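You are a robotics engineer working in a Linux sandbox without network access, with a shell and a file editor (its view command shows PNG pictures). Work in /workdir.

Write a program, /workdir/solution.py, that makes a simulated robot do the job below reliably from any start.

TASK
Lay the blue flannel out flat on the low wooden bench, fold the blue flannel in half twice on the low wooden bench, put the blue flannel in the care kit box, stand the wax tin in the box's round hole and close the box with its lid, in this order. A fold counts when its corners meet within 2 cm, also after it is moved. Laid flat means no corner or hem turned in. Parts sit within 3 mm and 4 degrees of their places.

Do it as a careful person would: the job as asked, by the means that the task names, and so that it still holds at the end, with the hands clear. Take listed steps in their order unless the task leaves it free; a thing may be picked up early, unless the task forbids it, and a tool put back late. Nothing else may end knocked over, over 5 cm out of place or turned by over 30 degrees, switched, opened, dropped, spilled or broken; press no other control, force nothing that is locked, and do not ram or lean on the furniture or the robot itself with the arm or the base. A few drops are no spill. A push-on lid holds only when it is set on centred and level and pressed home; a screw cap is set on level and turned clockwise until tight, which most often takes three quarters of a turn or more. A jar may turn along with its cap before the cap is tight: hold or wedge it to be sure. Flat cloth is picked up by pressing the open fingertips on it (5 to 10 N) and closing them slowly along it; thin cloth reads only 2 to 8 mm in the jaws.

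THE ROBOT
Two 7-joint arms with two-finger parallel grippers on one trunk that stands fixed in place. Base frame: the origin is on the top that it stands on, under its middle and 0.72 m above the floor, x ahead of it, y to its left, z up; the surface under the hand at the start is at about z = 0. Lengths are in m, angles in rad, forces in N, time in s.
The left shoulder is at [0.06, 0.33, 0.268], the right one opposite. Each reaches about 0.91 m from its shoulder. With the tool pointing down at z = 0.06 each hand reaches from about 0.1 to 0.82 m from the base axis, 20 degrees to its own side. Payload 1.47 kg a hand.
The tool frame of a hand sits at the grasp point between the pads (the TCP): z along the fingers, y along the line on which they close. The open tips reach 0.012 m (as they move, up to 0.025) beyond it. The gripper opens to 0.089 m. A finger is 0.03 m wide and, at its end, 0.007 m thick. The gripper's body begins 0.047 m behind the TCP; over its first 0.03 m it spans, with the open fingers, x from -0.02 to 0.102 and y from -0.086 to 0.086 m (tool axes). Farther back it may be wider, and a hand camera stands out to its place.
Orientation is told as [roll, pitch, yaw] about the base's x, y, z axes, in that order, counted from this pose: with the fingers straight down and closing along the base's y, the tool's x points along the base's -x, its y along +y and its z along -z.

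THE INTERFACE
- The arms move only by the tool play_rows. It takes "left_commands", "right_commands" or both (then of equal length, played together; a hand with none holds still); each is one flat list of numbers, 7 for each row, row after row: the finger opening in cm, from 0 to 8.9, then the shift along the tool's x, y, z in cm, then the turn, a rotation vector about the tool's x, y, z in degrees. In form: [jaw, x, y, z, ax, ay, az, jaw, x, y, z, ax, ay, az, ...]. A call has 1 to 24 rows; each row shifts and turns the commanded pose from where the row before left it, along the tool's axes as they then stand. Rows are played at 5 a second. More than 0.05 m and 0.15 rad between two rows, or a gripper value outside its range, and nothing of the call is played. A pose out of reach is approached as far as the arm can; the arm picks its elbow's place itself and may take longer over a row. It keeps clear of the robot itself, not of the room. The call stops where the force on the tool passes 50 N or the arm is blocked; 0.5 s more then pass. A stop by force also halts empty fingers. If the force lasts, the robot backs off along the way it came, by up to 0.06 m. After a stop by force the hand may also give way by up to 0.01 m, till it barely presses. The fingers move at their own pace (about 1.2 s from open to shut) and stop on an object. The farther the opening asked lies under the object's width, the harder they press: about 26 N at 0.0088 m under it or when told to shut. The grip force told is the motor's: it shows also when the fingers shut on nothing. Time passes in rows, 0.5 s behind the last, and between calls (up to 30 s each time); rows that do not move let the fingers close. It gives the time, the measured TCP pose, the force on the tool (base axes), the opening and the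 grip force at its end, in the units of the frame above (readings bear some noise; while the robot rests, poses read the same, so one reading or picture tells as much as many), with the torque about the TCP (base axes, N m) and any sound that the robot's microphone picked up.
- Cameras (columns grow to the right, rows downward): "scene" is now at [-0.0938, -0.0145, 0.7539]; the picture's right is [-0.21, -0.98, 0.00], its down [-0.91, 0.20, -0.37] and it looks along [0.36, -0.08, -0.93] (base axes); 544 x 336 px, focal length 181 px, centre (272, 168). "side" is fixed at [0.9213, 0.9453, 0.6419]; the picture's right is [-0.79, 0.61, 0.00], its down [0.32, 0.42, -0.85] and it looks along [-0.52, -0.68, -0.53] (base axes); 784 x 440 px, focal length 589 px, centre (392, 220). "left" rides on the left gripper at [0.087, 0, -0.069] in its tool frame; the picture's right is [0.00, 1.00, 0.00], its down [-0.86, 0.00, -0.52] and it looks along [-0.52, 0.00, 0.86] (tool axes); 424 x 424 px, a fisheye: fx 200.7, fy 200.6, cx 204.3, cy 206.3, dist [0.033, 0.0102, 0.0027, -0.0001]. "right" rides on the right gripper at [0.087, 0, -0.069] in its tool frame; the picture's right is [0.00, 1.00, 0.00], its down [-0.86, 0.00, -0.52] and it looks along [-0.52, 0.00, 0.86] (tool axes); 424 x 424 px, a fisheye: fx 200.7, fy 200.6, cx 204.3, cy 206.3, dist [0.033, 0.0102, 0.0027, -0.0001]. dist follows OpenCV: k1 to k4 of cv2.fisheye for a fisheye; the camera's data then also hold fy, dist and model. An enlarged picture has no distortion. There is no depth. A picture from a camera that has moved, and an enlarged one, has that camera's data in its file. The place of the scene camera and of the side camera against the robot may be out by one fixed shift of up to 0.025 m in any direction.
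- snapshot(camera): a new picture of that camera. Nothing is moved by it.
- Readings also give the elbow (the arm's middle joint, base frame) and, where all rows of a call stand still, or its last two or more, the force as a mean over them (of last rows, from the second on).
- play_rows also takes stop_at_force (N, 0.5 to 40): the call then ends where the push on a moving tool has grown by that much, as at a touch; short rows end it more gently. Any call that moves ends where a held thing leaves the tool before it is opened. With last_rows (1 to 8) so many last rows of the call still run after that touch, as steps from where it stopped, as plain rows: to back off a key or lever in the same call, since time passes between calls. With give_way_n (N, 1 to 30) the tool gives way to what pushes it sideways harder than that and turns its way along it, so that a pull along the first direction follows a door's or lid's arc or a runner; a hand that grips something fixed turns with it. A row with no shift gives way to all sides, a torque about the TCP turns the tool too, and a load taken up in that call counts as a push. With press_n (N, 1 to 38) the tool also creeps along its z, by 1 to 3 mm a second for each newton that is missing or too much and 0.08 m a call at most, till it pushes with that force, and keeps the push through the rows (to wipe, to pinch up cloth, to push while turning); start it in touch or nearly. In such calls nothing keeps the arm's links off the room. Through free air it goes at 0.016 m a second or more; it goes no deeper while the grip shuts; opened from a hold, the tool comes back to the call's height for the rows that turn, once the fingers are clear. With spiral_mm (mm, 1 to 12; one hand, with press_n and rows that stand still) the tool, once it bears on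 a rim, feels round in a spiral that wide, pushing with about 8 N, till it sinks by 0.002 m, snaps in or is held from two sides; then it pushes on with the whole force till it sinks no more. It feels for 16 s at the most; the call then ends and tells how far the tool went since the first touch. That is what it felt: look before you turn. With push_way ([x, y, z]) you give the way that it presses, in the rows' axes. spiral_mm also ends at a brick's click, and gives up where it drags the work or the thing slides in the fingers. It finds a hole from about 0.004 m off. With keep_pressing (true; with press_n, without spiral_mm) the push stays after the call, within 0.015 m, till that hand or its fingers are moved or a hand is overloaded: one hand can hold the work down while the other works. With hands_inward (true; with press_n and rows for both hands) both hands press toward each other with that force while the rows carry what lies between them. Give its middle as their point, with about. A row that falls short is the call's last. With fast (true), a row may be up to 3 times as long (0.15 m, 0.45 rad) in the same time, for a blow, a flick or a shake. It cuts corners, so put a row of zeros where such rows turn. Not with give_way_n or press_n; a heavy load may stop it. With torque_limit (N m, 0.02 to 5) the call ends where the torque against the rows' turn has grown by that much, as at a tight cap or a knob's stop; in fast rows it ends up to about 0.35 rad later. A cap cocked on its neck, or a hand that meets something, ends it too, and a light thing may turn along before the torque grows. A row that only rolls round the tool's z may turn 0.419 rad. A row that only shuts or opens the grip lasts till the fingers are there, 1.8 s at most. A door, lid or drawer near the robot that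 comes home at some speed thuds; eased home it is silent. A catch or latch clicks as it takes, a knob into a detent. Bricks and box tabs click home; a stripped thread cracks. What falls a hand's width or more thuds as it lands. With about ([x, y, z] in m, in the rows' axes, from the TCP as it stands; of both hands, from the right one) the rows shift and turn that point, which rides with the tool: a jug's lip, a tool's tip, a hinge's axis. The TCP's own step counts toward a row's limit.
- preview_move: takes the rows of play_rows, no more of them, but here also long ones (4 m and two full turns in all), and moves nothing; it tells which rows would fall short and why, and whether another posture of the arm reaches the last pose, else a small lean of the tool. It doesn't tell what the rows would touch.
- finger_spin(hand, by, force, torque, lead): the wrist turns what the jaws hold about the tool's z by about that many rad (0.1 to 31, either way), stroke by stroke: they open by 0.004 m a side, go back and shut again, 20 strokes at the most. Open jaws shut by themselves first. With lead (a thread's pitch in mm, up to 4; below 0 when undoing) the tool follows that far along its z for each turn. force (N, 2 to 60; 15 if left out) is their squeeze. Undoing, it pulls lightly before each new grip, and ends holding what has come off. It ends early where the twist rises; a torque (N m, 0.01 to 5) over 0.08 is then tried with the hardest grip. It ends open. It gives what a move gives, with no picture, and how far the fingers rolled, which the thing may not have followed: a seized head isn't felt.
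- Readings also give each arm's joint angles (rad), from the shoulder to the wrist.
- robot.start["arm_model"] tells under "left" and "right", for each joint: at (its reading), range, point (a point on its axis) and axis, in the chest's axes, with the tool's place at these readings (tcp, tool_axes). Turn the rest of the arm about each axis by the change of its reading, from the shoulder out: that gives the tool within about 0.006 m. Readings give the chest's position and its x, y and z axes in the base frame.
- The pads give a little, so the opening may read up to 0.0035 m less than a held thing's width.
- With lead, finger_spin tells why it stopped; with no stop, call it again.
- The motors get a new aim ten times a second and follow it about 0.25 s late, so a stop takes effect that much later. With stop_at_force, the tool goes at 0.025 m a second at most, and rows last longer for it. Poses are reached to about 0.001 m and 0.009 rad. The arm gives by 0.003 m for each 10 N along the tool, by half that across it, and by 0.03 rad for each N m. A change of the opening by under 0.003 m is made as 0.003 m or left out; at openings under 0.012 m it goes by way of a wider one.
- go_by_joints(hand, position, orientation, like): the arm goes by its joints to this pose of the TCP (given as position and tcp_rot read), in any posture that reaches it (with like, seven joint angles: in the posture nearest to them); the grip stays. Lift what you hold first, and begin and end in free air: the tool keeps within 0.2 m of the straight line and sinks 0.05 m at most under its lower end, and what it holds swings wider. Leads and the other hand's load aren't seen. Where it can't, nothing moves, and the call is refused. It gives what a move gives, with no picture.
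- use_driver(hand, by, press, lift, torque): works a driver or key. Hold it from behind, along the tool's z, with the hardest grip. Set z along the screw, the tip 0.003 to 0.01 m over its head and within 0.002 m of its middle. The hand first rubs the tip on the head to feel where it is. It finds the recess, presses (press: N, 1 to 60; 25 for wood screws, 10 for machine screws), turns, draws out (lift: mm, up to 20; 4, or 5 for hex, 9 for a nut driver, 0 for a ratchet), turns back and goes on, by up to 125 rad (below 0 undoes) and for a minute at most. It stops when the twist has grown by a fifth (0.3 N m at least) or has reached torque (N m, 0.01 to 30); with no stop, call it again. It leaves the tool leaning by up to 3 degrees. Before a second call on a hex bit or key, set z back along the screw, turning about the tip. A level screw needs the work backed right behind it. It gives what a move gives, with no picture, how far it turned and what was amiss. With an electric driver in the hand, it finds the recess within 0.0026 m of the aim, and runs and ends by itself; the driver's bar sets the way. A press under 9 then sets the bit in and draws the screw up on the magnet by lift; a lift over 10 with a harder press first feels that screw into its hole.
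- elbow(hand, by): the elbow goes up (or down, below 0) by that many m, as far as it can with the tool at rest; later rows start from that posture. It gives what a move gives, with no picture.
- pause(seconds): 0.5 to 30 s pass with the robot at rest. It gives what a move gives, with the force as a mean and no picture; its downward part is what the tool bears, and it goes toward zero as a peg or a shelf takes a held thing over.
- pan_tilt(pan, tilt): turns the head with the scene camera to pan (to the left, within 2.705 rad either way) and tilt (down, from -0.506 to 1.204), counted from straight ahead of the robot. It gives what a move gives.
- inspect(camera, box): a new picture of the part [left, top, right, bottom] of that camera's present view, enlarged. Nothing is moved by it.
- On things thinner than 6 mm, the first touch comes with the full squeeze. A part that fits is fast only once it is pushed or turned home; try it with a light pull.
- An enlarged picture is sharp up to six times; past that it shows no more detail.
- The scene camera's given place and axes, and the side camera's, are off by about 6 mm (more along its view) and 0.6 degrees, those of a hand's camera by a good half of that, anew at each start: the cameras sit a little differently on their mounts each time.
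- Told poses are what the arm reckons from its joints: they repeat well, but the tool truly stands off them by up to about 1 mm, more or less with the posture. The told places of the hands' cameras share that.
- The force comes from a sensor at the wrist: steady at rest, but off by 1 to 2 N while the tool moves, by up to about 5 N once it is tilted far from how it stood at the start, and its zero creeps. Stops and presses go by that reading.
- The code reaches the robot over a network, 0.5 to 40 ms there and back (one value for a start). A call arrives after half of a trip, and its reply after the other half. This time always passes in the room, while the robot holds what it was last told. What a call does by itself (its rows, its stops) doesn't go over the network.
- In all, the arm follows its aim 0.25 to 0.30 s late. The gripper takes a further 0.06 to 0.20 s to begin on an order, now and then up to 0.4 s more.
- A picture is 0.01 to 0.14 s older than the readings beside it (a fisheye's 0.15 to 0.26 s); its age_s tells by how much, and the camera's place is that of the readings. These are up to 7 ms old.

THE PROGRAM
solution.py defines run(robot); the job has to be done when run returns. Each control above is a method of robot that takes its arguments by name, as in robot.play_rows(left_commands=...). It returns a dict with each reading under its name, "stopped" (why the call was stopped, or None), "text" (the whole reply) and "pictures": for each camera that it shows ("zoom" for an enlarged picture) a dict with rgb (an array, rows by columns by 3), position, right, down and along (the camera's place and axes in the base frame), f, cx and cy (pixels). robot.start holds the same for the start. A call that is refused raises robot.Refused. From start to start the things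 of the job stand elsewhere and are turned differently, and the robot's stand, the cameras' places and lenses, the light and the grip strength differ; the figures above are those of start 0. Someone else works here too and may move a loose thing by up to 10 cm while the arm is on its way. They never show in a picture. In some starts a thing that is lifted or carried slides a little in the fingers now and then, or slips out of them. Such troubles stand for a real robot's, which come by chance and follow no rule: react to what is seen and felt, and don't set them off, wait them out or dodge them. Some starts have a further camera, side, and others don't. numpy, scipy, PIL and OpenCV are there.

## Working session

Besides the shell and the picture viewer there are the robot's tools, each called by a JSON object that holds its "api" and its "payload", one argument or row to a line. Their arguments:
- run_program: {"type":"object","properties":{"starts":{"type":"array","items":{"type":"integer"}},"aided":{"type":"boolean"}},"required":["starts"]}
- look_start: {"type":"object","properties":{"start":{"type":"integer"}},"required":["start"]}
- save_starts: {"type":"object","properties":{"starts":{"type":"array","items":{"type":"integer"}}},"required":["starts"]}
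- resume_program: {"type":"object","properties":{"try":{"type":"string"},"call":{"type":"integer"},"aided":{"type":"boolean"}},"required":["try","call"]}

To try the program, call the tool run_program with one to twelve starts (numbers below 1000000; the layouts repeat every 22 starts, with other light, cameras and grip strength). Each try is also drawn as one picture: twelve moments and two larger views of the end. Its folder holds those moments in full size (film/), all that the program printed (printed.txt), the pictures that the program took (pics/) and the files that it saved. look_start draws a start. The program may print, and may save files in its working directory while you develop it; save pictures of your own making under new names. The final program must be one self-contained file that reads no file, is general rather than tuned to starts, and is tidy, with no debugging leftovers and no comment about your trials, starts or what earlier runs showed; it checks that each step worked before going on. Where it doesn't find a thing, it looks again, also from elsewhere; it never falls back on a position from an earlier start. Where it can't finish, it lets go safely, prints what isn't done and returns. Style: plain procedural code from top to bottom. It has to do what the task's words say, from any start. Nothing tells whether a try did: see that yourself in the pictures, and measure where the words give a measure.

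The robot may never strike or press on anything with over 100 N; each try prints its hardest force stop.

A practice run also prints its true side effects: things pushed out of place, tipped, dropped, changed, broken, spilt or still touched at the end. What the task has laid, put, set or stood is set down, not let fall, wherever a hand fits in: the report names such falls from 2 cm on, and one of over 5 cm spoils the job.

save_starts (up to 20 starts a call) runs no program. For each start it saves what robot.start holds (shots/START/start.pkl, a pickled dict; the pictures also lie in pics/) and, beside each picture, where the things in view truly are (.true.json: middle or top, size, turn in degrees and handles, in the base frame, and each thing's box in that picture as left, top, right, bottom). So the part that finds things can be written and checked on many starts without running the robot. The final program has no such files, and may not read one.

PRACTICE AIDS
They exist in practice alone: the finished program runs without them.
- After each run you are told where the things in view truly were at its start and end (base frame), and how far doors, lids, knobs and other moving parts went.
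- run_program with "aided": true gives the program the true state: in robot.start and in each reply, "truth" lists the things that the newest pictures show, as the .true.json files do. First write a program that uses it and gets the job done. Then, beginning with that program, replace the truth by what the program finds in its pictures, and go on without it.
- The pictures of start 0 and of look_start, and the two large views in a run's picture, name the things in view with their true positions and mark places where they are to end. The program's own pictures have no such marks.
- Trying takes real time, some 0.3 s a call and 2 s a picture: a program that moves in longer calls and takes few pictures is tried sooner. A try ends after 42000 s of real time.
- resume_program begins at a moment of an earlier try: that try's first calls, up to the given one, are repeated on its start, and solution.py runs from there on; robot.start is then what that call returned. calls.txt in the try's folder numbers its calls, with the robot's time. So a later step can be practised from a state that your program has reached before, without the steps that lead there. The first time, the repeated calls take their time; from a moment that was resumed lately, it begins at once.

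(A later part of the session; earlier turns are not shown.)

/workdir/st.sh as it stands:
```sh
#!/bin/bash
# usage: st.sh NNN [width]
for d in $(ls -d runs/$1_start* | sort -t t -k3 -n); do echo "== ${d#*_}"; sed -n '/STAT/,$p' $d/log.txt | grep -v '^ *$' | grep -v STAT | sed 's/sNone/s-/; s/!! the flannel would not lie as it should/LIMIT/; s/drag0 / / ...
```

{"api": "run_program", "payload": {
  "starts": [16,19,8,20,3,17,15,21,10,13,4,5],
  "aided": true
}}

```text
start 16: the program ran to its end; ended at 490 s after 335 calls; force stops 0; side effects: none; picture: runs/043_start16/film.png
truly, at the start (base frame, m): blue flannel middle [0.466, 0.123, 0.018], its own corners [[0.442, 0.03, 0.017], [0.528, 0.11, 0.002], [0.445, 0.237, 0.001], [0.373, 0.084, 0.002]], 25% lying open; low wooden bench top [0.297, 0.17, 0.0], turned 45.0 degrees; care kit box inside top [0.711, 0.23, 0.005], turned 45.0 degrees; red wax tin middle [0.122, -0.017, 0.016], turned 72.0 degrees; maple box lid middle [0.218, -0.18, 0.018], turned 143.0 degrees
truly, at the end (base frame, m): blue flannel middle [0.44, 0.259, 0.014], its own corners [[0.37, 0.299, 0.001], [0.442, 0.095, 0.01], [0.376, 0.343, 0.006], [0.379, 0.347, 0.005]], 28% lying open; low wooden bench top [0.297, 0.17, 0.0], turned 45.0 degrees; care kit box inside top [0.711, 0.23, 0.005], turned 45.0 degrees; red wax tin middle [0.122, -0.017, 0.016], turned 72.0 degrees; maple box lid middle [0.218, -0.18, 0.018], turned 143.0 degrees; care kit box middle [0.686, 0.254, 0.022], turned 45.0 degrees
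k 0
real 3576

start 19: the program ran to its end; ended at 547 s after 372 calls; force stops 0; side effects: none; picture: runs/043_start19/film.png
truly, at the start (base frame, m): blue flannel middle [0.397, 0.089, 0.02], its own corners [[0.34, 0.014, 0.004], [0.447, 0.05, 0.002], [0.472, 0.181, 0.001], [0.303, 0.084, 0.003]], 30% lying open; low wooden bench top [0.297, 0.17, 0.0], turned 45.0 degrees; care kit box inside top [0.711, 0.23, 0.005], turned 45.0 degrees; red wax tin middle [0.146, -0.015, 0.016], turned 47.0 degrees; maple box lid middle [0.211, -0.225, 0.018], turned 46.0 degrees
truly, at the end (base frame, m): blue flannel middle [0.704, 0.23, 0.009], its own corners [[0.604, 0.229, 0.01], [0.609, 0.229, 0.008], [0.604, 0.233, 0.006], [0.609, 0.227, 0.016]], 27% lying open; low wooden bench top [0.297, 0.17, 0.0], turned 45.0 degrees; care kit box inside top [0.703, 0.224, 0.005], turned 45.0 degrees; red wax tin middle [0.609, 0.321, 0.021], turned 6.0 degrees; maple box lid middle [0.679, 0.25, 0.056], turned 45.0 degrees; care kit box middle [0.679, 0.249, 0.022], turned 45.0 degrees
k 1
real 2959

start 8: the program ran to its end; ended at 453 s after 303 calls; force stops 0; side effects: none; picture: runs/043_start8/film.png
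truly, at the start (base frame, m): blue flannel middle [0.428, 0.118, 0.017], its own corners [[0.395, 0.039, 0.005], [0.496, 0.082, 0.002], [0.485, 0.217, 0.001], [0.314, 0.088, 0.004]], 33% lying open; low wooden bench top [0.297, 0.17, 0.0], turned 45.0 degrees; care kit box inside top [0.711, 0.23, 0.005], turned 45.0 degrees; red wax tin middle [0.125, -0.038, 0.016], turned 53.0 degrees; maple box lid middle [0.244, -0.195, 0.018], turned -40.0 degrees; care kit box middle [0.686, 0.254, 0.022], turned 45.0 degrees
truly, at the end (base frame, m): blue flannel middle [0.364, 0.165, 0.004], its own corners [[0.374, 0.363, 0.003], [0.171, 0.168, 0.002], [0.356, -0.018, 0.001], [0.553, 0.195, 0.003]], 85% lying open; low wooden bench top [0.297, 0.17, 0.0], turned 45.0 degrees; care kit box inside top [0.711, 0.23, 0.005], turned 45.0 degrees; red wax tin middle [0.125, -0.038, 0.016], turned 53.0 degrees; maple box lid middle [0.244, -0.195, 0.018], turned -40.0 degrees; care kit box middle [0.686, 0.254, 0.022], turned 45.0 degrees
k 2
real 2988

start 20: the program ran to its end; ended at 484 s after 331 calls; force stops 0; side effects: none; picture: runs/043_start20/film.png
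truly, at the start (base frame, m): blue flannel middle [0.401, -0.029, 0.021], its own corners [[0.386, -0.108, 0.004], [0.452, -0.028, 0.002], [0.402, 0.101, 0.001], [0.32, -0.087, 0.003]], 32% lying open; low wooden bench top [0.297, 0.099, 0.0], turned 45.0 degrees; care kit box inside top [0.711, 0.159, 0.005], turned 45.0 degrees; red wax tin middle [0.13, -0.08, 0.016], turned 69.0 degrees; maple box lid middle [0.244, -0.212, 0.018], turned -50.0 degrees; care kit box middle [0.686, 0.184, 0.022], turned 45.0 degrees
truly, at the end (base frame, m): blue flannel middle [0.71, 0.167, 0.009], its own corners [[0.608, 0.168, 0.008], [0.61, 0.17, 0.007], [0.612, 0.18, 0.006], [0.625, 0.175, 0.017]], 27% lying open; low wooden bench top [0.297, 0.099, 0.0], turned 45.0 degrees; care kit box inside top [0.712, 0.159, 0.005], turned 45.0 degrees; red wax tin middle [0.13, -0.08, 0.016], turned 69.0 degrees; maple box lid middle [0.244, -0.212, 0.018], turned -50.0 degrees
k 3
real 3349

start 3: the program ran to its end; ended at 531 s after 368 calls; force stops 0; side effects: none; picture: runs/043_start3/film.png
truly, at the start (base frame, m): blue flannel middle [0.4, 0.069, 0.018], its own corners [[0.364, 0.0, 0.001], [0.463, 0.044, 0.002], [0.459, 0.157, 0.008], [0.289, 0.061, 0.003]], 29% lying open; low wooden bench top [0.297, 0.17, 0.0], turned 45.0 degrees; care kit box inside top [0.711, 0.23, 0.005], turned 45.0 degrees; red wax tin middle [0.145, -0.007, 0.016], turned 48.0 degrees; maple box lid middle [0.27, -0.169, 0.018], turned 124.0 degrees
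truly, at the end (base frame, m): blue flannel middle [0.427, 0.241, 0.01], its own corners [[0.352, 0.366, 0.018], [0.406, 0.234, 0.001], [0.486, 0.136, 0.001], [0.382, 0.313, 0.001]], 31% lying open; low wooden bench top [0.297, 0.17, 0.0], turned 45.0 degrees; care kit box inside top [0.711, 0.23, 0.005], turned 45.0 degrees; red wax tin middle [0.145, -0.007, 0.016], turned 48.0 degrees; maple box lid middle [0.27, -0.169, 0.018], turned 124.0 degrees; care kit box middle [0.686, 0.254, 0.022], turned 45.0 degrees
k 4
real 3473

start 17: the program ran to its end; ended at 450 s after 337 calls; force stops 0; side effects: none; picture: runs/043_start17/film.png
truly, at the start (base frame, m): blue flannel middle [0.455, 0.062, 0.017], its own corners [[0.452, -0.009, 0.001], [0.529, 0.059, 0.002], [0.454, 0.166, 0.004], [0.364, 0.005, 0.003]], 30% lying open; low wooden bench top [0.297, 0.17, 0.0], turned 45.0 degrees; care kit box inside top [0.711, 0.23, 0.005], turned 45.0 degrees; red wax tin middle [0.112, -0.021, 0.016], turned 51.0 degrees; maple box lid middle [0.25, -0.18, 0.018], turned 116.0 degrees
truly, at the end (base frame, m): blue flannel middle [0.369, 0.179, 0.002], its own corners [[0.363, -0.026, 0.001], [0.571, 0.18, 0.005], [0.404, 0.351, 0.001], [0.197, 0.143, 0.001]], 90% lying open; low wooden bench top [0.297, 0.17, 0.0], turned 45.0 degrees; care kit box inside top [0.711, 0.23, 0.005], turned 45.0 degrees; red wax tin middle [0.112, -0.021, 0.016], turned 51.0 degrees; maple box lid middle [0.25, -0.18, 0.018], turned 116.0 degrees; care kit box middle [0.686, 0.254, 0.022], turned 45.0 degrees
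k 5
real 3185

start 15: the program ran to its end; ended at 533 s after 360 calls; force stops 0; side effects: none; picture: runs/043_start15/film.png
truly, at the start (base frame, m): blue flannel middle [0.386, 0.048, 0.017], its own corners [[0.338, -0.012, 0.004], [0.444, 0.015, 0.002], [0.451, 0.122, 0.014], [0.267, 0.028, 0.005]], 29% lying open; low wooden bench top [0.297, 0.17, 0.0], turned 45.0 degrees; care kit box inside top [0.711, 0.23, 0.005], turned 45.0 degrees; red wax tin middle [0.126, -0.04, 0.016], turned 70.0 degrees; maple box lid middle [0.284, -0.179, 0.018], turned 112.0 degrees
truly, at the end (base frame, m): blue flannel middle [0.704, 0.227, 0.009], its own corners [[0.601, 0.225, 0.009], [0.607, 0.224, 0.008], [0.602, 0.229, 0.006], [0.611, 0.236, 0.015]], 25% lying open; low wooden bench top [0.297, 0.17, 0.0], turned 45.0 degrees; care kit box inside top [0.71, 0.225, 0.005], turned 45.0 degrees; red wax tin middle [0.615, 0.32, 0.021], turned 29.0 degrees; maple box lid middle [0.684, 0.25, 0.056], turned -135.0 degrees; care kit box middle [0.686, 0.25, 0.022], turned 45.0 degrees
k 6
real 2918

start 21: the program ran to its end; ended at 446 s after 340 calls; force stops 0; side effects: none; picture: runs/043_start21/film.png
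truly, at the start (base frame, m): blue flannel middle [0.394, 0.021, 0.018], its own corners [[0.355, -0.051, 0.008], [0.46, -0.01, 0.002], [0.412, 0.144, 0.001], [0.301, -0.01, 0.003]], 28% lying open; low wooden bench top [0.297, 0.17, 0.0], turned 45.0 degrees; care kit box inside top [0.711, 0.23, 0.005], turned 45.0 degrees; red wax tin middle [0.124, -0.025, 0.016], turned 36.0 degrees; maple box lid middle [0.22, -0.213, 0.018], turned -141.0 degrees
truly, at the end (base frame, m): blue flannel middle [0.341, 0.246, 0.002], its own corners [[0.348, 0.038, 0.008], [0.535, 0.256, 0.001], [0.378, 0.407, 0.001], [0.143, 0.246, 0.001]], 88% lying open; low wooden bench top [0.297, 0.17, 0.0], turned 45.0 degrees; care kit box inside top [0.711, 0.23, 0.005], turned 45.0 degrees; red wax tin middle [0.124, -0.025, 0.016], turned 36.0 degrees; maple box lid middle [0.22, -0.213, 0.018], turned -141.0 degrees; care kit box middle [0.686, 0.255, 0.022], turned 45.0 degrees
k 7
real 2619

start 10: the program ran to its end; ended at 480 s after 328 calls; force stops 0; side effects: none; picture: runs/043_start10/film.png
truly, at the start (base frame, m): blue flannel middle [0.425, 0.058, 0.017], its own corners [[0.41, -0.025, 0.001], [0.492, 0.045, 0.002], [0.458, 0.158, 0.017], [0.316, -0.005, 0.004]], 32% lying open; low wooden bench top [0.297, 0.099, 0.0], turned 45.0 degrees; care kit box inside top [0.711, 0.159, 0.005], turned 45.0 degrees; red wax tin middle [0.132, -0.084, 0.016], turned 35.0 degrees; maple box lid middle [0.3, -0.265, 0.018], turned 140.0 degrees; care kit box middle [0.686, 0.184, 0.022], turned 45.0 degrees
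truly, at the end (base frame, m): blue flannel middle [0.704, 0.159, 0.009], its own corners [[0.607, 0.144, 0.009], [0.599, 0.155, 0.011], [0.604, 0.162, 0.009], [0.616, 0.157, 0.014]], 28% lying open; low wooden bench top [0.297, 0.099, 0.0], turned 45.0 degrees; care kit box inside top [0.711, 0.159, 0.005], turned 45.0 degrees; red wax tin middle [0.132, -0.084, 0.016], turned 35.0 degrees; maple box lid middle [0.3, -0.267, 0.018], turned 140.0 degrees
k 8
real 2913

start 13: the program ran to its end; ended at 383 s after 263 calls; force stops 0; side effects: none; picture: runs/043_start13/film.png
truly, at the start (base frame, m): blue flannel middle [0.359, 0.099, 0.017], its own corners [[0.329, 0.005, 0.008], [0.42, 0.082, 0.002], [0.388, 0.195, 0.003], [0.251, 0.062, 0.002]], 28% lying open; low wooden bench top [0.297, 0.17, 0.0], turned 45.0 degrees; care kit box inside top [0.711, 0.23, 0.005], turned 45.0 degrees; red wax tin middle [0.126, -0.011, 0.016], turned 74.0 degrees; maple box lid middle [0.22, -0.223, 0.018], turned 43.0 degrees
truly, at the end (base frame, m): blue flannel middle [0.715, 0.236, 0.009], its own corners [[0.615, 0.234, 0.008], [0.62, 0.232, 0.007], [0.618, 0.239, 0.006], [0.62, 0.236, 0.014]], 25% lying open; low wooden bench top [0.297, 0.17, 0.0], turned 45.0 degrees; care kit box inside top [0.711, 0.23, 0.005], turned 45.0 degrees; red wax tin middle [0.616, 0.326, 0.021], turned 34.0 degrees; maple box lid middle [0.686, 0.256, 0.056], turned 45.0 degrees; care kit box middle [0.686, 0.255, 0.022], turned 45.0 degrees
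k 9
real 2405

start 4: the program ran to its end; ended at 480 s after 331 calls; force stops 0; side effects: none; picture: runs/043_start4/film.png
truly, at the start (base frame, m): blue flannel middle [0.422, 0.048, 0.018], its own corners [[0.391, -0.03, 0.001], [0.489, 0.018, 0.002], [0.463, 0.152, 0.001], [0.304, 0.021, 0.003]], 30% lying open; low wooden bench top [0.297, 0.17, 0.0], turned 45.0 degrees; care kit box inside top [0.711, 0.23, 0.005], turned 45.0 degrees; red wax tin middle [0.112, -0.02, 0.016], turned 52.0 degrees; maple box lid middle [0.215, -0.185, 0.018], turned 138.0 degrees
truly, at the end (base frame, m): blue flannel middle [0.712, 0.236, 0.009], its own corners [[0.612, 0.237, 0.009], [0.615, 0.239, 0.007], [0.612, 0.245, 0.006], [0.616, 0.237, 0.014]], 26% lying open; low wooden bench top [0.297, 0.17, 0.0], turned 45.0 degrees; care kit box inside top [0.713, 0.231, 0.005], turned 45.0 degrees; red wax tin middle [0.617, 0.327, 0.021], turned -30.0 degrees; maple box lid middle [0.215, -0.185, 0.018], turned 138.0 degrees; care kit box middle [0.688, 0.256, 0.022], turned 45.0 degrees
k 10
real 2619

start 5: the program ran to its end; ended at 530 s after 363 calls; force stops 0; side effects: none; picture: runs/043_start5/film.png
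truly, at the start (base frame, m): blue flannel middle [0.444, -0.025, 0.018], its own corners [[0.41, -0.104, 0.007], [0.509, -0.055, 0.002], [0.454, 0.104, 0.001], [0.348, -0.061, 0.003]], 28% lying open; low wooden bench top [0.262, 0.134, 0.0], turned 45.0 degrees; care kit box inside top [0.675, 0.194, 0.005], turned 45.0 degrees; red wax tin middle [0.093, -0.043, 0.016], turned 56.0 degrees; maple box lid middle [0.226, -0.195, 0.018], turned -42.0 degrees; care kit box middle [0.651, 0.219, 0.022], turned 45.0 degrees
truly, at the end (base frame, m): blue flannel middle [0.318, 0.233, 0.009], its own corners [[0.182, 0.115, 0.001], [0.381, 0.174, 0.009], [0.491, 0.342, 0.001], [0.38, 0.205, 0.001]], 36% lying open; low wooden bench top [0.262, 0.134, 0.0], turned 45.0 degrees; care kit box inside top [0.675, 0.194, 0.005], turned 45.0 degrees; red wax tin middle [0.093, -0.043, 0.016], turned 56.0 degrees; maple box lid middle [0.226, -0.195, 0.018], turned -42.0 degrees; care kit box middle [0.651, 0.219, 0.022], turned 45.0 degrees
k 11
real 3530
```

```bash
cd /workdir && ./st.sh 043 250
```

```text
== start3
 27s s- a0.30 [ 97 108] o0.29 z58: (l2* r3) tease l2(60,28):70 tease r3(60,18):70 share0.62 
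 60s s- a0.35 [116 121 137 216] o0.35 z52: (l1* rx)drag320 tease l1(22,20):70 
 88s s- a0.42 [122 161 163 215] o0.41 z51: (l1* rx)drag357 (60,50)z1.9 tease l1(60,50):70 
 125s s- a0.59 [176 202 229 273] o0.58 z44: (lx* rx)drag175 (60,26)z2.4 tease lx(60,26):67 
 158s s- a0.65 [180 219 238 287] o0.64 z28: (lx* r3) (60,28)z2.2 l1.2 
 195s s- a0.64 [179 223 232 284] o0.63 z28: (lx* r3) (60,28)z1.5 l3.6 (60,48)z0.8 r2.4 span270 
 261s s- a0.80 [205 261 273 292] o0.78 z26: hem0 284 lx:111/rx:33 
 286s s- a0.82 [236 253 270 282] o0.79 z26: (lx r0*)drag16 tease r0(60,48):70 
 318s s- a0.95 D5/8 [271 280 295 296] o0.93 z20: hem0 284 lx:43/r3:15 
 340s s0 a1.01 D15/17 [292 292 293 295] o0.98 z8: diag 13 in45 pull9.9 
 359s s0 a1.02 D-5/-2 [290 293 295 297] o1.00 z8: way-51 turn-15 tip0.35 l2.9/r2.9 sym-132,-131,127,131 l2.9/r2.9 
 398s s1 a0.52 [ 4 10] o0.51 z11: hem l way-7 turn-45 tip0.55 
   in10 p11 l2.9/r4.0 sym140,-142,-131,128 
   in15 p14 l2.9/r3.6 sym131,-136,-129,124 
   in10 p14 l2.9/r3.6 sym131,-136,-130,124 
   in3 p14 l4.0/r4.0 sym130,-133,-128,125 l2.4/r3.6 
 503s s- a0.31 [86] o0.30 z40: shake l3.6 LIMIT
== start4
 31s s- a0.30 [101 109] o0.30 z57: (l2* r3) tease l2(60,50):70 
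 58s s- a0.38 [107 113] o0.39 z47: (l2* r3) (60,60)z1.8 l0.0 
 89s s- a0.38 [107 118] o0.38 z46: (l2* r3) (36,60)z2.0 l0.0 
 119s s- a0.38 [107 120 185 193] o0.38 z46: (l2* r3) (40,60)z1.5 l2.0 (60,60)z1.5 r2.0 span270 
 178s s- a0.96 D12/11 [264 283 289 291] o0.95 z15: hem0 287 lx:54/rx:31 
 201s s- a0.99 D15/14 [284 288 291 294] o0.98 z8: hem1 285 lx:34/rx:34 
 224s s0 a1.01 D10/7 [289 292 295 296] o0.99 z5: diag 13 in45 pull6.8 
 244s s0 a1.00 D-4/-4 [288 293 294 296] o0.98 z6: way-51 turn-7 tip0.35 l3.2/r2.9 sym-130,-131,127,131 l3.2/r2.9 
 283s s1 a0.52 [4 5] o0.51 z10: hem l way8 turn-30 tip0.55 
   in10 p11 l4.3/r3.2 sym132,-132,-133,128 l4.3/r3.2 
 318s s2 a0.27 [18] o0.27 z15: l8.1 l4.1 l4.1 
 344s s2 a0.25 [12] o0.27 z19: @348
 l51.9 !! stopped in row 17 (left hand): the held thing left the tool;  l50.5 !! stopped in row 20 (left hand): the held thing left the tool;  l50.8 held x-9.2 z-9.0 s0.64/0.87 !! the tin has slid in the fingers l50.8 held x0.7 z-13.0 s0.65/0.88 touc
== start5
 30s s- a0.28 [ 76 111] o0.28 z54: (l2* r3)drag30 tease r3(60,32):46 
 66s s- a0.30 [ 48 112] o0.30 z54: (l2* r3) (60,46)z0.6 l2.9 (52,60)z0.7 r2.9 span286 
 140s s- a0.86 [221 235 289 290] o0.84 z22: hem0 297 lx:76/rx:63 
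 162s s- a0.86 [230 234 288 291] o0.85 z16: (l1* r0) (60,60)z0.7 l2.9 (60,60)z0.6 r2.9 span276 
 232s s- a0.90 [214 277 286 295] o0.89 z22: hem0 300 lx:73/rx:73 
 252s s- a0.92 [222 287 291 294] o0.91 z16: (l1* rx)drag437 (32,44)z1.6 l8.0 !! no second corner can be taken 
 331s s- a0.58 [ 86 209 267 296] o0.58 z25: shake l3.2 
 370s s- a0.50 [ 56 193 213 237] o0.50 z31: (l2* rx)drag1 tease l2(60,16):54 
 400s s- a0.51 [ 57 200 225 252] o0.51 z31: (l2* r3) tease l2(60,16):54 
 431s s- a0.53 [ 63 200 226 259] o0.52 z30: (lx r0*)drag71 (60,60)z0.9 r2.9 (lx rx*) (60,40)z1.2 l3.5 span281 LIMIT
== start8
 32s s- a0.33 [ 95 110] o0.33 z54: (l2* r3) tease l2(60,30):58 
 60s s- a0.37 [108 115] o0.37 z52: (l2* r3) (60,38)z0.6 l2.7 (60,60)z0.2 r2.4 span252 
 126s s- a0.97 D16/13 [277 286 288 291] o0.97 z13: hem0 279 lx:34/rx:16 
 146s s0 a1.00 D21/20 [287 292 292 293] o0.98 z7: diag 13 in45 pull10.8 
 170s s0 a1.01 D2/0 [293 294 294 296] o1.00 z6: way-49 turn0 tip0.35 l3.2/r2.7 sym-131,-133,126,130 l2.7/r2.7 
 212s s1 a0.52 [4 6] o0.52 z10: hem l way11 turn-30 tip0.55 
   in10 p11 l4.0/r3.6 sym131,-131,-132,129 l3.6/r3.2 
 255s s- a0.28 [24] o0.28 z25: shake l3.6 
 292s s- a0.39 [16 29] o0.39 z34: (l0* r1) tease l0(60,16):62 
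 321s s- a0.39 [15 31] o0.40 z34: (l0* r1) tease l0(60,16):62 
 349s s- a0.39 [13 33] o0.40 z33: (l0* r1) (60,16)z1.1 l4.8 (60,60)z0.7 r2.4 span270 
 417s s- a0.80 [225 254 271 289] o0.79 z27: (l0* r1) tease l0(16,56):70 tease r1(24,40):54 share0.40 LIMIT
== start10
 30s s- a0.33 [ 96 108] o0.32 z53: (l2 r3*) tease l2(60,34):70 tease r3(60,42):70 share0.50 
 67s s- a0.35 [112 114] o0.35 z49: (l2* r3) tease l2(24,38):54 
 94s s- a0.34 [112 113] o0.33 z48: (l2* r3) (32,16)z-0.3 l3.2 (60,40)z0.3 r2.4 span270 
 168s s- a0.89 [236 283 287 290] o0.86 z29: refused hem0 282 lx:68/rx:0 
 193s s- a0.90 D37/37 [257 279 289 294] o0.90 z19: (lx r0*)drag47 (60,60)z0.4 r2.7 !! no second corner can be taken 
 267s s- a0.86 [237 274 289 293] o0.86 z23: (lx r0*)drag25 tease r0(24,60):70 
 305s s- a0.93 D36/34 [269 282 291 296] o0.92 z20: hem0 294 lx:37/rx:37 
 325s s- a0.97 D20/19 [281 290 290 296] o0.97 z14: hem1 283 l2:0/rx:35 
 349s s0 a0.99 D7/8 [290 293 294 295] o0.99 z7: diag 31 in45 pull7.0 
 369s s0 a1.01 D-5/-5 [294 294 295 295] o1.00 z7: way-62 turn-30 tip0.35 l2.7/r2.4 sym-132,-134,126,129 l2.7/r2.4 
 410s s1 a0.52 [3 4] o0.52 z10: hem l way6 turn-22 tip0.55 
   in10 p11 l4.8/r3.2 sym131,-133,-133,130 l4.8/r3.2 
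 449s s2 a0.27 [18] o0.26 z15: l10.8 l10.0 l10.4 
 476s s2 a0.27 [18] o0.28 z27: @478
== start13
 32s s- a0.29 [ 97 117] o0.28 z55: (l2* r3)drag23 tease l2(60,24):70 tease r3(60,44):70 share0.64 
 66s s- a0.37 [111 124 142 207] o0.36 z55: (l2* r3) (44,50)z1.4 l6.4 (60,60)z1.2 r2.0 span270 
 130s s- a0.94 D17/18 [259 284 286 290] o0.93 z15: hem0 287 lx:53/rx:51 
 150s s0 a1.00 D11/11 [284 288 295 295] o0.99 z8: diag 13 in45 pull8.1 
 169s s0 a1.02 D2/0 [290 294 294 295] o1.00 z6: way-56 turn-15 tip0.35 l2.9/r2.9 sym-132,-130,124,129 l2.9/r2.9 
 208s s1 a0.52 [4 5] o0.51 z11: hem l way11 turn-22 tip0.55 
   in10 p11 l4.8/r3.6 sym133,-130,-132,129 l4.4/r3.2 
 243s s2 a0.27 [13] o0.27 z19: l7.5 l4.4 l4.4 
 268s s2 a0.25 [8] o0.25 z18: @271
 l51.2 held x2.5 z-13.0 s1.11/0.99 touch-0.2 top36.3 tin off0.6 @315
 lid z11.4 t0.4 l24.1 held x1.6 z1.1 a0.2 s0.93 !! stopped in row 7 (left hand): the held thing left the tool;  lid z11.1 t0.0 l24.1 held x1.5 z0.5 a0.4 s0.89 touch-0.2 lid z49.2 t0.1 top47.2 pressed47.2 @381
== start15
 29s s- a0.29 [ 81 108] o0.29 z58: (l2* rx)drag208 tease l2(60,20):70 
 57s s- a0.35 [ 96 107] o0.35 z45: (l2* rx)drag197 tease l2(60,16):70 
 85s s- a0.39 [111 122 178 203] o0.40 z37: (l2* rx)drag235 (60,56)z1.4 l2.1 (lx* r3) (60,60)z1.6 r2.1 span270 
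 158s s- a0.97 D16/15 [272 282 294 295] o0.96 z13: hem0 284 lx:46/rx:12 
 178s s- a0.97 D21/20 [279 291 292 292] o0.97 z16: hem1 279 l1:0/rx:34 
 198s s- a0.98 D18/16 [282 291 292 296] o0.97 z8: hem2 294 lx:29/r3:3 
 222s s0 a0.98 D21/18 [286 293 294 296] o0.98 z6: diag 13 in45 pull10.3 
 242s s0 a1.01 D6/3 [293 294 297 297] o1.00 z6: diag 13 in45 pull5.5 
 262s s0 a1.00 D1/-1 [292 293 297 298] o0.99 z6: way-69 turn-30 tip0.35 l2.8/r2.8 sym-132,-133,125,132 l2.8/r2.8 
 300s s1 a0.52 [5 7] o0.52 z10: hem l way6 turn-15 tip0.55 
   in10 p11 l4.8/r3.7 sym131,-132,-135,130 l4.8/r3.7 
 338s s2 a0.27 [15] o0.27 z17: l3.7 l3.7 l3.7 
 367s s2 a0.25 [16] o0.27 z29: @369
 l52.0 !! stopped in row 23 (left hand): the held thing left the tool;  l50.4 held x-0.0 z-13.0 s1.03/1.01 touch0.4 top36.4 tin off1.7 @438
 lid z11.0 t0.6 l23.9 !! stopped in row 10 (left hand): the held thing left the tool;  lid z11.3 t0.3 l23.9 held x-0.9 z-2.6 a0.4 s0.97 touch3.2 spiral-0.8 lid z48.1 t0.4 top47.4 pressed47.4 @531
== start16
 33s s- a0.25 [ 89 118] o0.25 z54: (l2* r3)drag47 tease l2(24,56):70 
 61s s- a0.33 [ 91 117] o0.33 z45: (l2* r3) (44,60)z1.7 l1.5 
 91s s- a0.33 [ 94 116] o0.33 z45: (l2* r3) (48,60)z1.7 l0.0 
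 126s s- a0.33 [ 93 116] o0.33 z45: (l2* r3) (22,40)z0.6 l2.4 (60,58)z0.6 r3.3 span286 
 197s s- a0.89 D45/24 [246 263 271 288] o0.87 z26: hem0 302 lx:28/rx:60 
 218s s- a0.90 D45/22 [253 267 276 290] o0.89 z17: (l1* r0) (60,60)z1.7 l3.9 (60,60)z1.3 r0.0 (l1* r0) (60,60)z1.3 r1.2 (l1* r0) (60,60)z0.5 r2.4 span262 
 338s s- a0.87 [239 264 280 285] o0.86 z22: hem0 281 lx:77/rx:77 
 358s s- a1.01 D17/8 [282 286 292 296] o0.98 z10: hem1 289 lx:32/r0:32 
 380s s0 a1.02 D2/-6 [291 294 294 295] o1.00 z9: way125 turn-8 tip0.35 l2.7/r2.7 sym-133,-131,130,127 l2.7/r2.7 
 419s s1 a0.52 [5 6] o0.51 z10: hem r way-3 turn-38 tip0.55 
   in10 p11 l3.9/r3.9 sym126,-134,-136,125 l3.9/r2.7 
 461s s- a0.31 [65] o0.30 z31: shake l8.1 LIMIT
== start17
 31s s- a0.31 [ 89 103] o0.30 z50: (l2* r3)drag36 tease l2(60,20):70 tease r3(60,16):62 share0.82 
 64s s- a0.38 [127 133 172 222] o0.39 z56: (l2* rx)drag150 tease l2(60,24):70 
 90s s- a0.50 [116 155 227 242] o0.49 z53: (l2* r3) (60,60)z0.7 l2.6 (46,60)z0.3 r2.6 span286 
 164s s- a0.91 [226 280 286 290] o0.91 z23: (l1* rx)drag218 (60,60)z0.7 l2.6 (lx* r0) (60,60)z0.2 r2.6 span281 
 251s s- a0.93 [240 276 283 295] o0.89 z20: hem0 304 lx:52/rx:52 
 270s s- a0.94 [237 283 288 295] o0.92 z15: (l2* rx)drag176 (60,60)z0.9 l2.3 !! no second corner can be taken 
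 340s s- a0.83 [231 254 275 281] o0.82 z35: (l2* r3) tease l2(22,32):70 tease r3(40,60):70 share0.40 
 374s s- a0.87 [234 256 290 294] o0.84 z35: (l2* r3) (60,60)z0.6 l2.6 (52,60)z0.1 r2.6 span281 LIMIT
== start19
 34s s- a0.29 [ 79 113] o0.30 z62: (l2* r3) (60,60)z1.9 tease l2(60,60):70 
 70s s- a0.36 [107 112] o0.36 z57: (l2* r3) (60,60)z1.8 l0.8 
 103s s- a0.36 [112 113] o0.37 z56: (l2* r3) (60,60)z1.4 l2.1 (60,60)z1.5 r2.1 span262 
 161s s- a0.85 [240 244 283 286] o0.83 z31: (lx r0*)drag4 (60,60)z1.9 tease r0(60,60):70 
 201s s- a0.99 D21/23 [273 286 292 294] o0.96 z12: hem0 290 lx:40/rx:33 
 225s s0 a1.00 D19/21 [288 290 294 294] o0.99 z7: diag 31 in45 pull11.2 
 246s s0 a1.01 D-3/-2 [292 292 293 294] o0.99 z8: way-55 turn-15 tip0.35 l2.7/r2.7 sym-132,-131,126,129 l2.7/r2.7 
 287s s1 a0.52 [4 9] o0.51 z11: hem l way12 turn-22 tip0.55 
   in10 p11 l4.0/r3.6 sym132,-129,-129,130 l3.6/r3.6 
 326s s2 a0.27 [13] o0.27 z20: l7.1 l4.8 l5.3 
 349s s2 a0.26 [13] o0.26 z25: @352
 l51.7 held x1.1 z-13.0 s1.04/1.13 touch9.3 spiral0.9 top36.6 tin off0.7 @398
 lid z11.8 t0.8 l23.9 !! stopped in row 8 (left hand): the held thing left the tool;  lid z11.9 t0.6 l23.9 held x0.2 z1.7 a-0.3 s0.97 touch10.9 spiral7.7 lid z11.9 t0.4 l23.9 held x1.2 z0.3 a0.2 s1.00 !! stopped in row 5 (left hand): the held thing l
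== start20
 32s s- a0.32 [ 69 104] o0.32 z66: (l2* rx)drag214 tease l2(60,28):70 
 60s s- a0.42 [ 91 104] o0.43 z66: (l2* rx)drag148 (60,60)z1.5 l1.7 
 90s s- a0.42 [ 98 104] o0.43 z64: (l2* rx)drag132 (60,60)z1.8 l8.7 !! stopped in row 4 (left hand): the held thing left the tool;  
 145s s- a0.42 [105 108] o0.43 z63: (l2* rx)drag134 (36,60)z1.6 l2.0 (l2* r3) (60,60)z1.3 r1.7 (l2* r3) (60,60)z1.4 r2.0 span238 
 239s s- a0.91 D9/8 [249 267 278 284] o0.91 z22: hem0 262 lx:64/rx:54 
 260s s- a0.97 D13/12 [262 283 290 291] o0.96 z15: hem1 265 lx:46/rx:0 
 283s s- a0.98 D32/32 [281 287 289 291] o0.98 z9: hem2 286 lx:0/rx:34 
 305s s- a0.98 D31/31 [279 284 293 293] o0.98 z9: hem0 294 lx:34/rx:34 
 324s s0 a1.00 D20/20 [283 292 294 297] o0.99 z11: diag 13 in45 pull10.8 
 343s s0 a0.98 D-1/-1 [283 290 292 293] o0.97 z10: way-56 turn-15 tip0.35 l2.8/r2.8 sym-131,-133,126,126 l2.8/r2.8 
 383s s1 a0.51 [ 8 10] o0.51 z12: hem l way-4 turn-38 tip0.55 
   in10 p11 l3.1/r3.9 sym130,-131,-129,123 
   in15 p14 l3.9/r7.3 sym130,-131,-129,124 l3.6/r3.6 
 451s s2 a0.27 [17] o0.27 z21: l10.1 l3.9 l3.9 
 479s s2 a0.25 [20] o0.27 z28: @481
== start21
 29s s- a0.28 [ 68 113] o0.28 z51: (l2* r3) (58,54)z1.6 l1.6 
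 60s s- a0.28 [ 68 113] o0.28 z50: (l2* r3) (52,56)z1.5 l1.6 
 88s s- a0.28 [ 67 113] o0.29 z48: (l2* r3)drag28 (44,34)z2.0 l0.0 
 118s s- a0.29 [ 67 113] o0.29 z48: (l2* r3) (40,60)z2.4 l0.0 
 148s s- a0.29 [ 68 113] o0.30 z48: (l2* r3) (40,60)z0.3 l2.9 (58,56)z-0.3 r2.9 span276 
 224s s- a0.91 [234 280 283 287] o0.88 z23: (l1* r0) (60,60)z1.7 l0.0 
 254s s- a0.91 [237 279 284 289] o0.90 z23: (l1* r0) (60,60)z1.7 l0.0 
 284s s- a0.92 [238 280 285 292] o0.91 z22: hem0 294 lx:53/rx:46 
 305s s- a0.93 [236 289 290 293] o0.92 z16: (lx* rx)drag48 (60,60)z1.6 l0.8 
 339s s- a0.91 [234 282 292 292] o0.90 z17: hem0 262 lx:35/rx:35 refused 
 367s s- a0.93 [239 287 292 295] o0.92 z17: (lx* r1) (60,60)z1.1 l1.9 refused !! the right hand was stopped on its way: the right hand fell short 
 426s s- a0.89 [213 276 294 296] o0.88 z18: hem0 241 lx:34/r1:5 LIMIT
```

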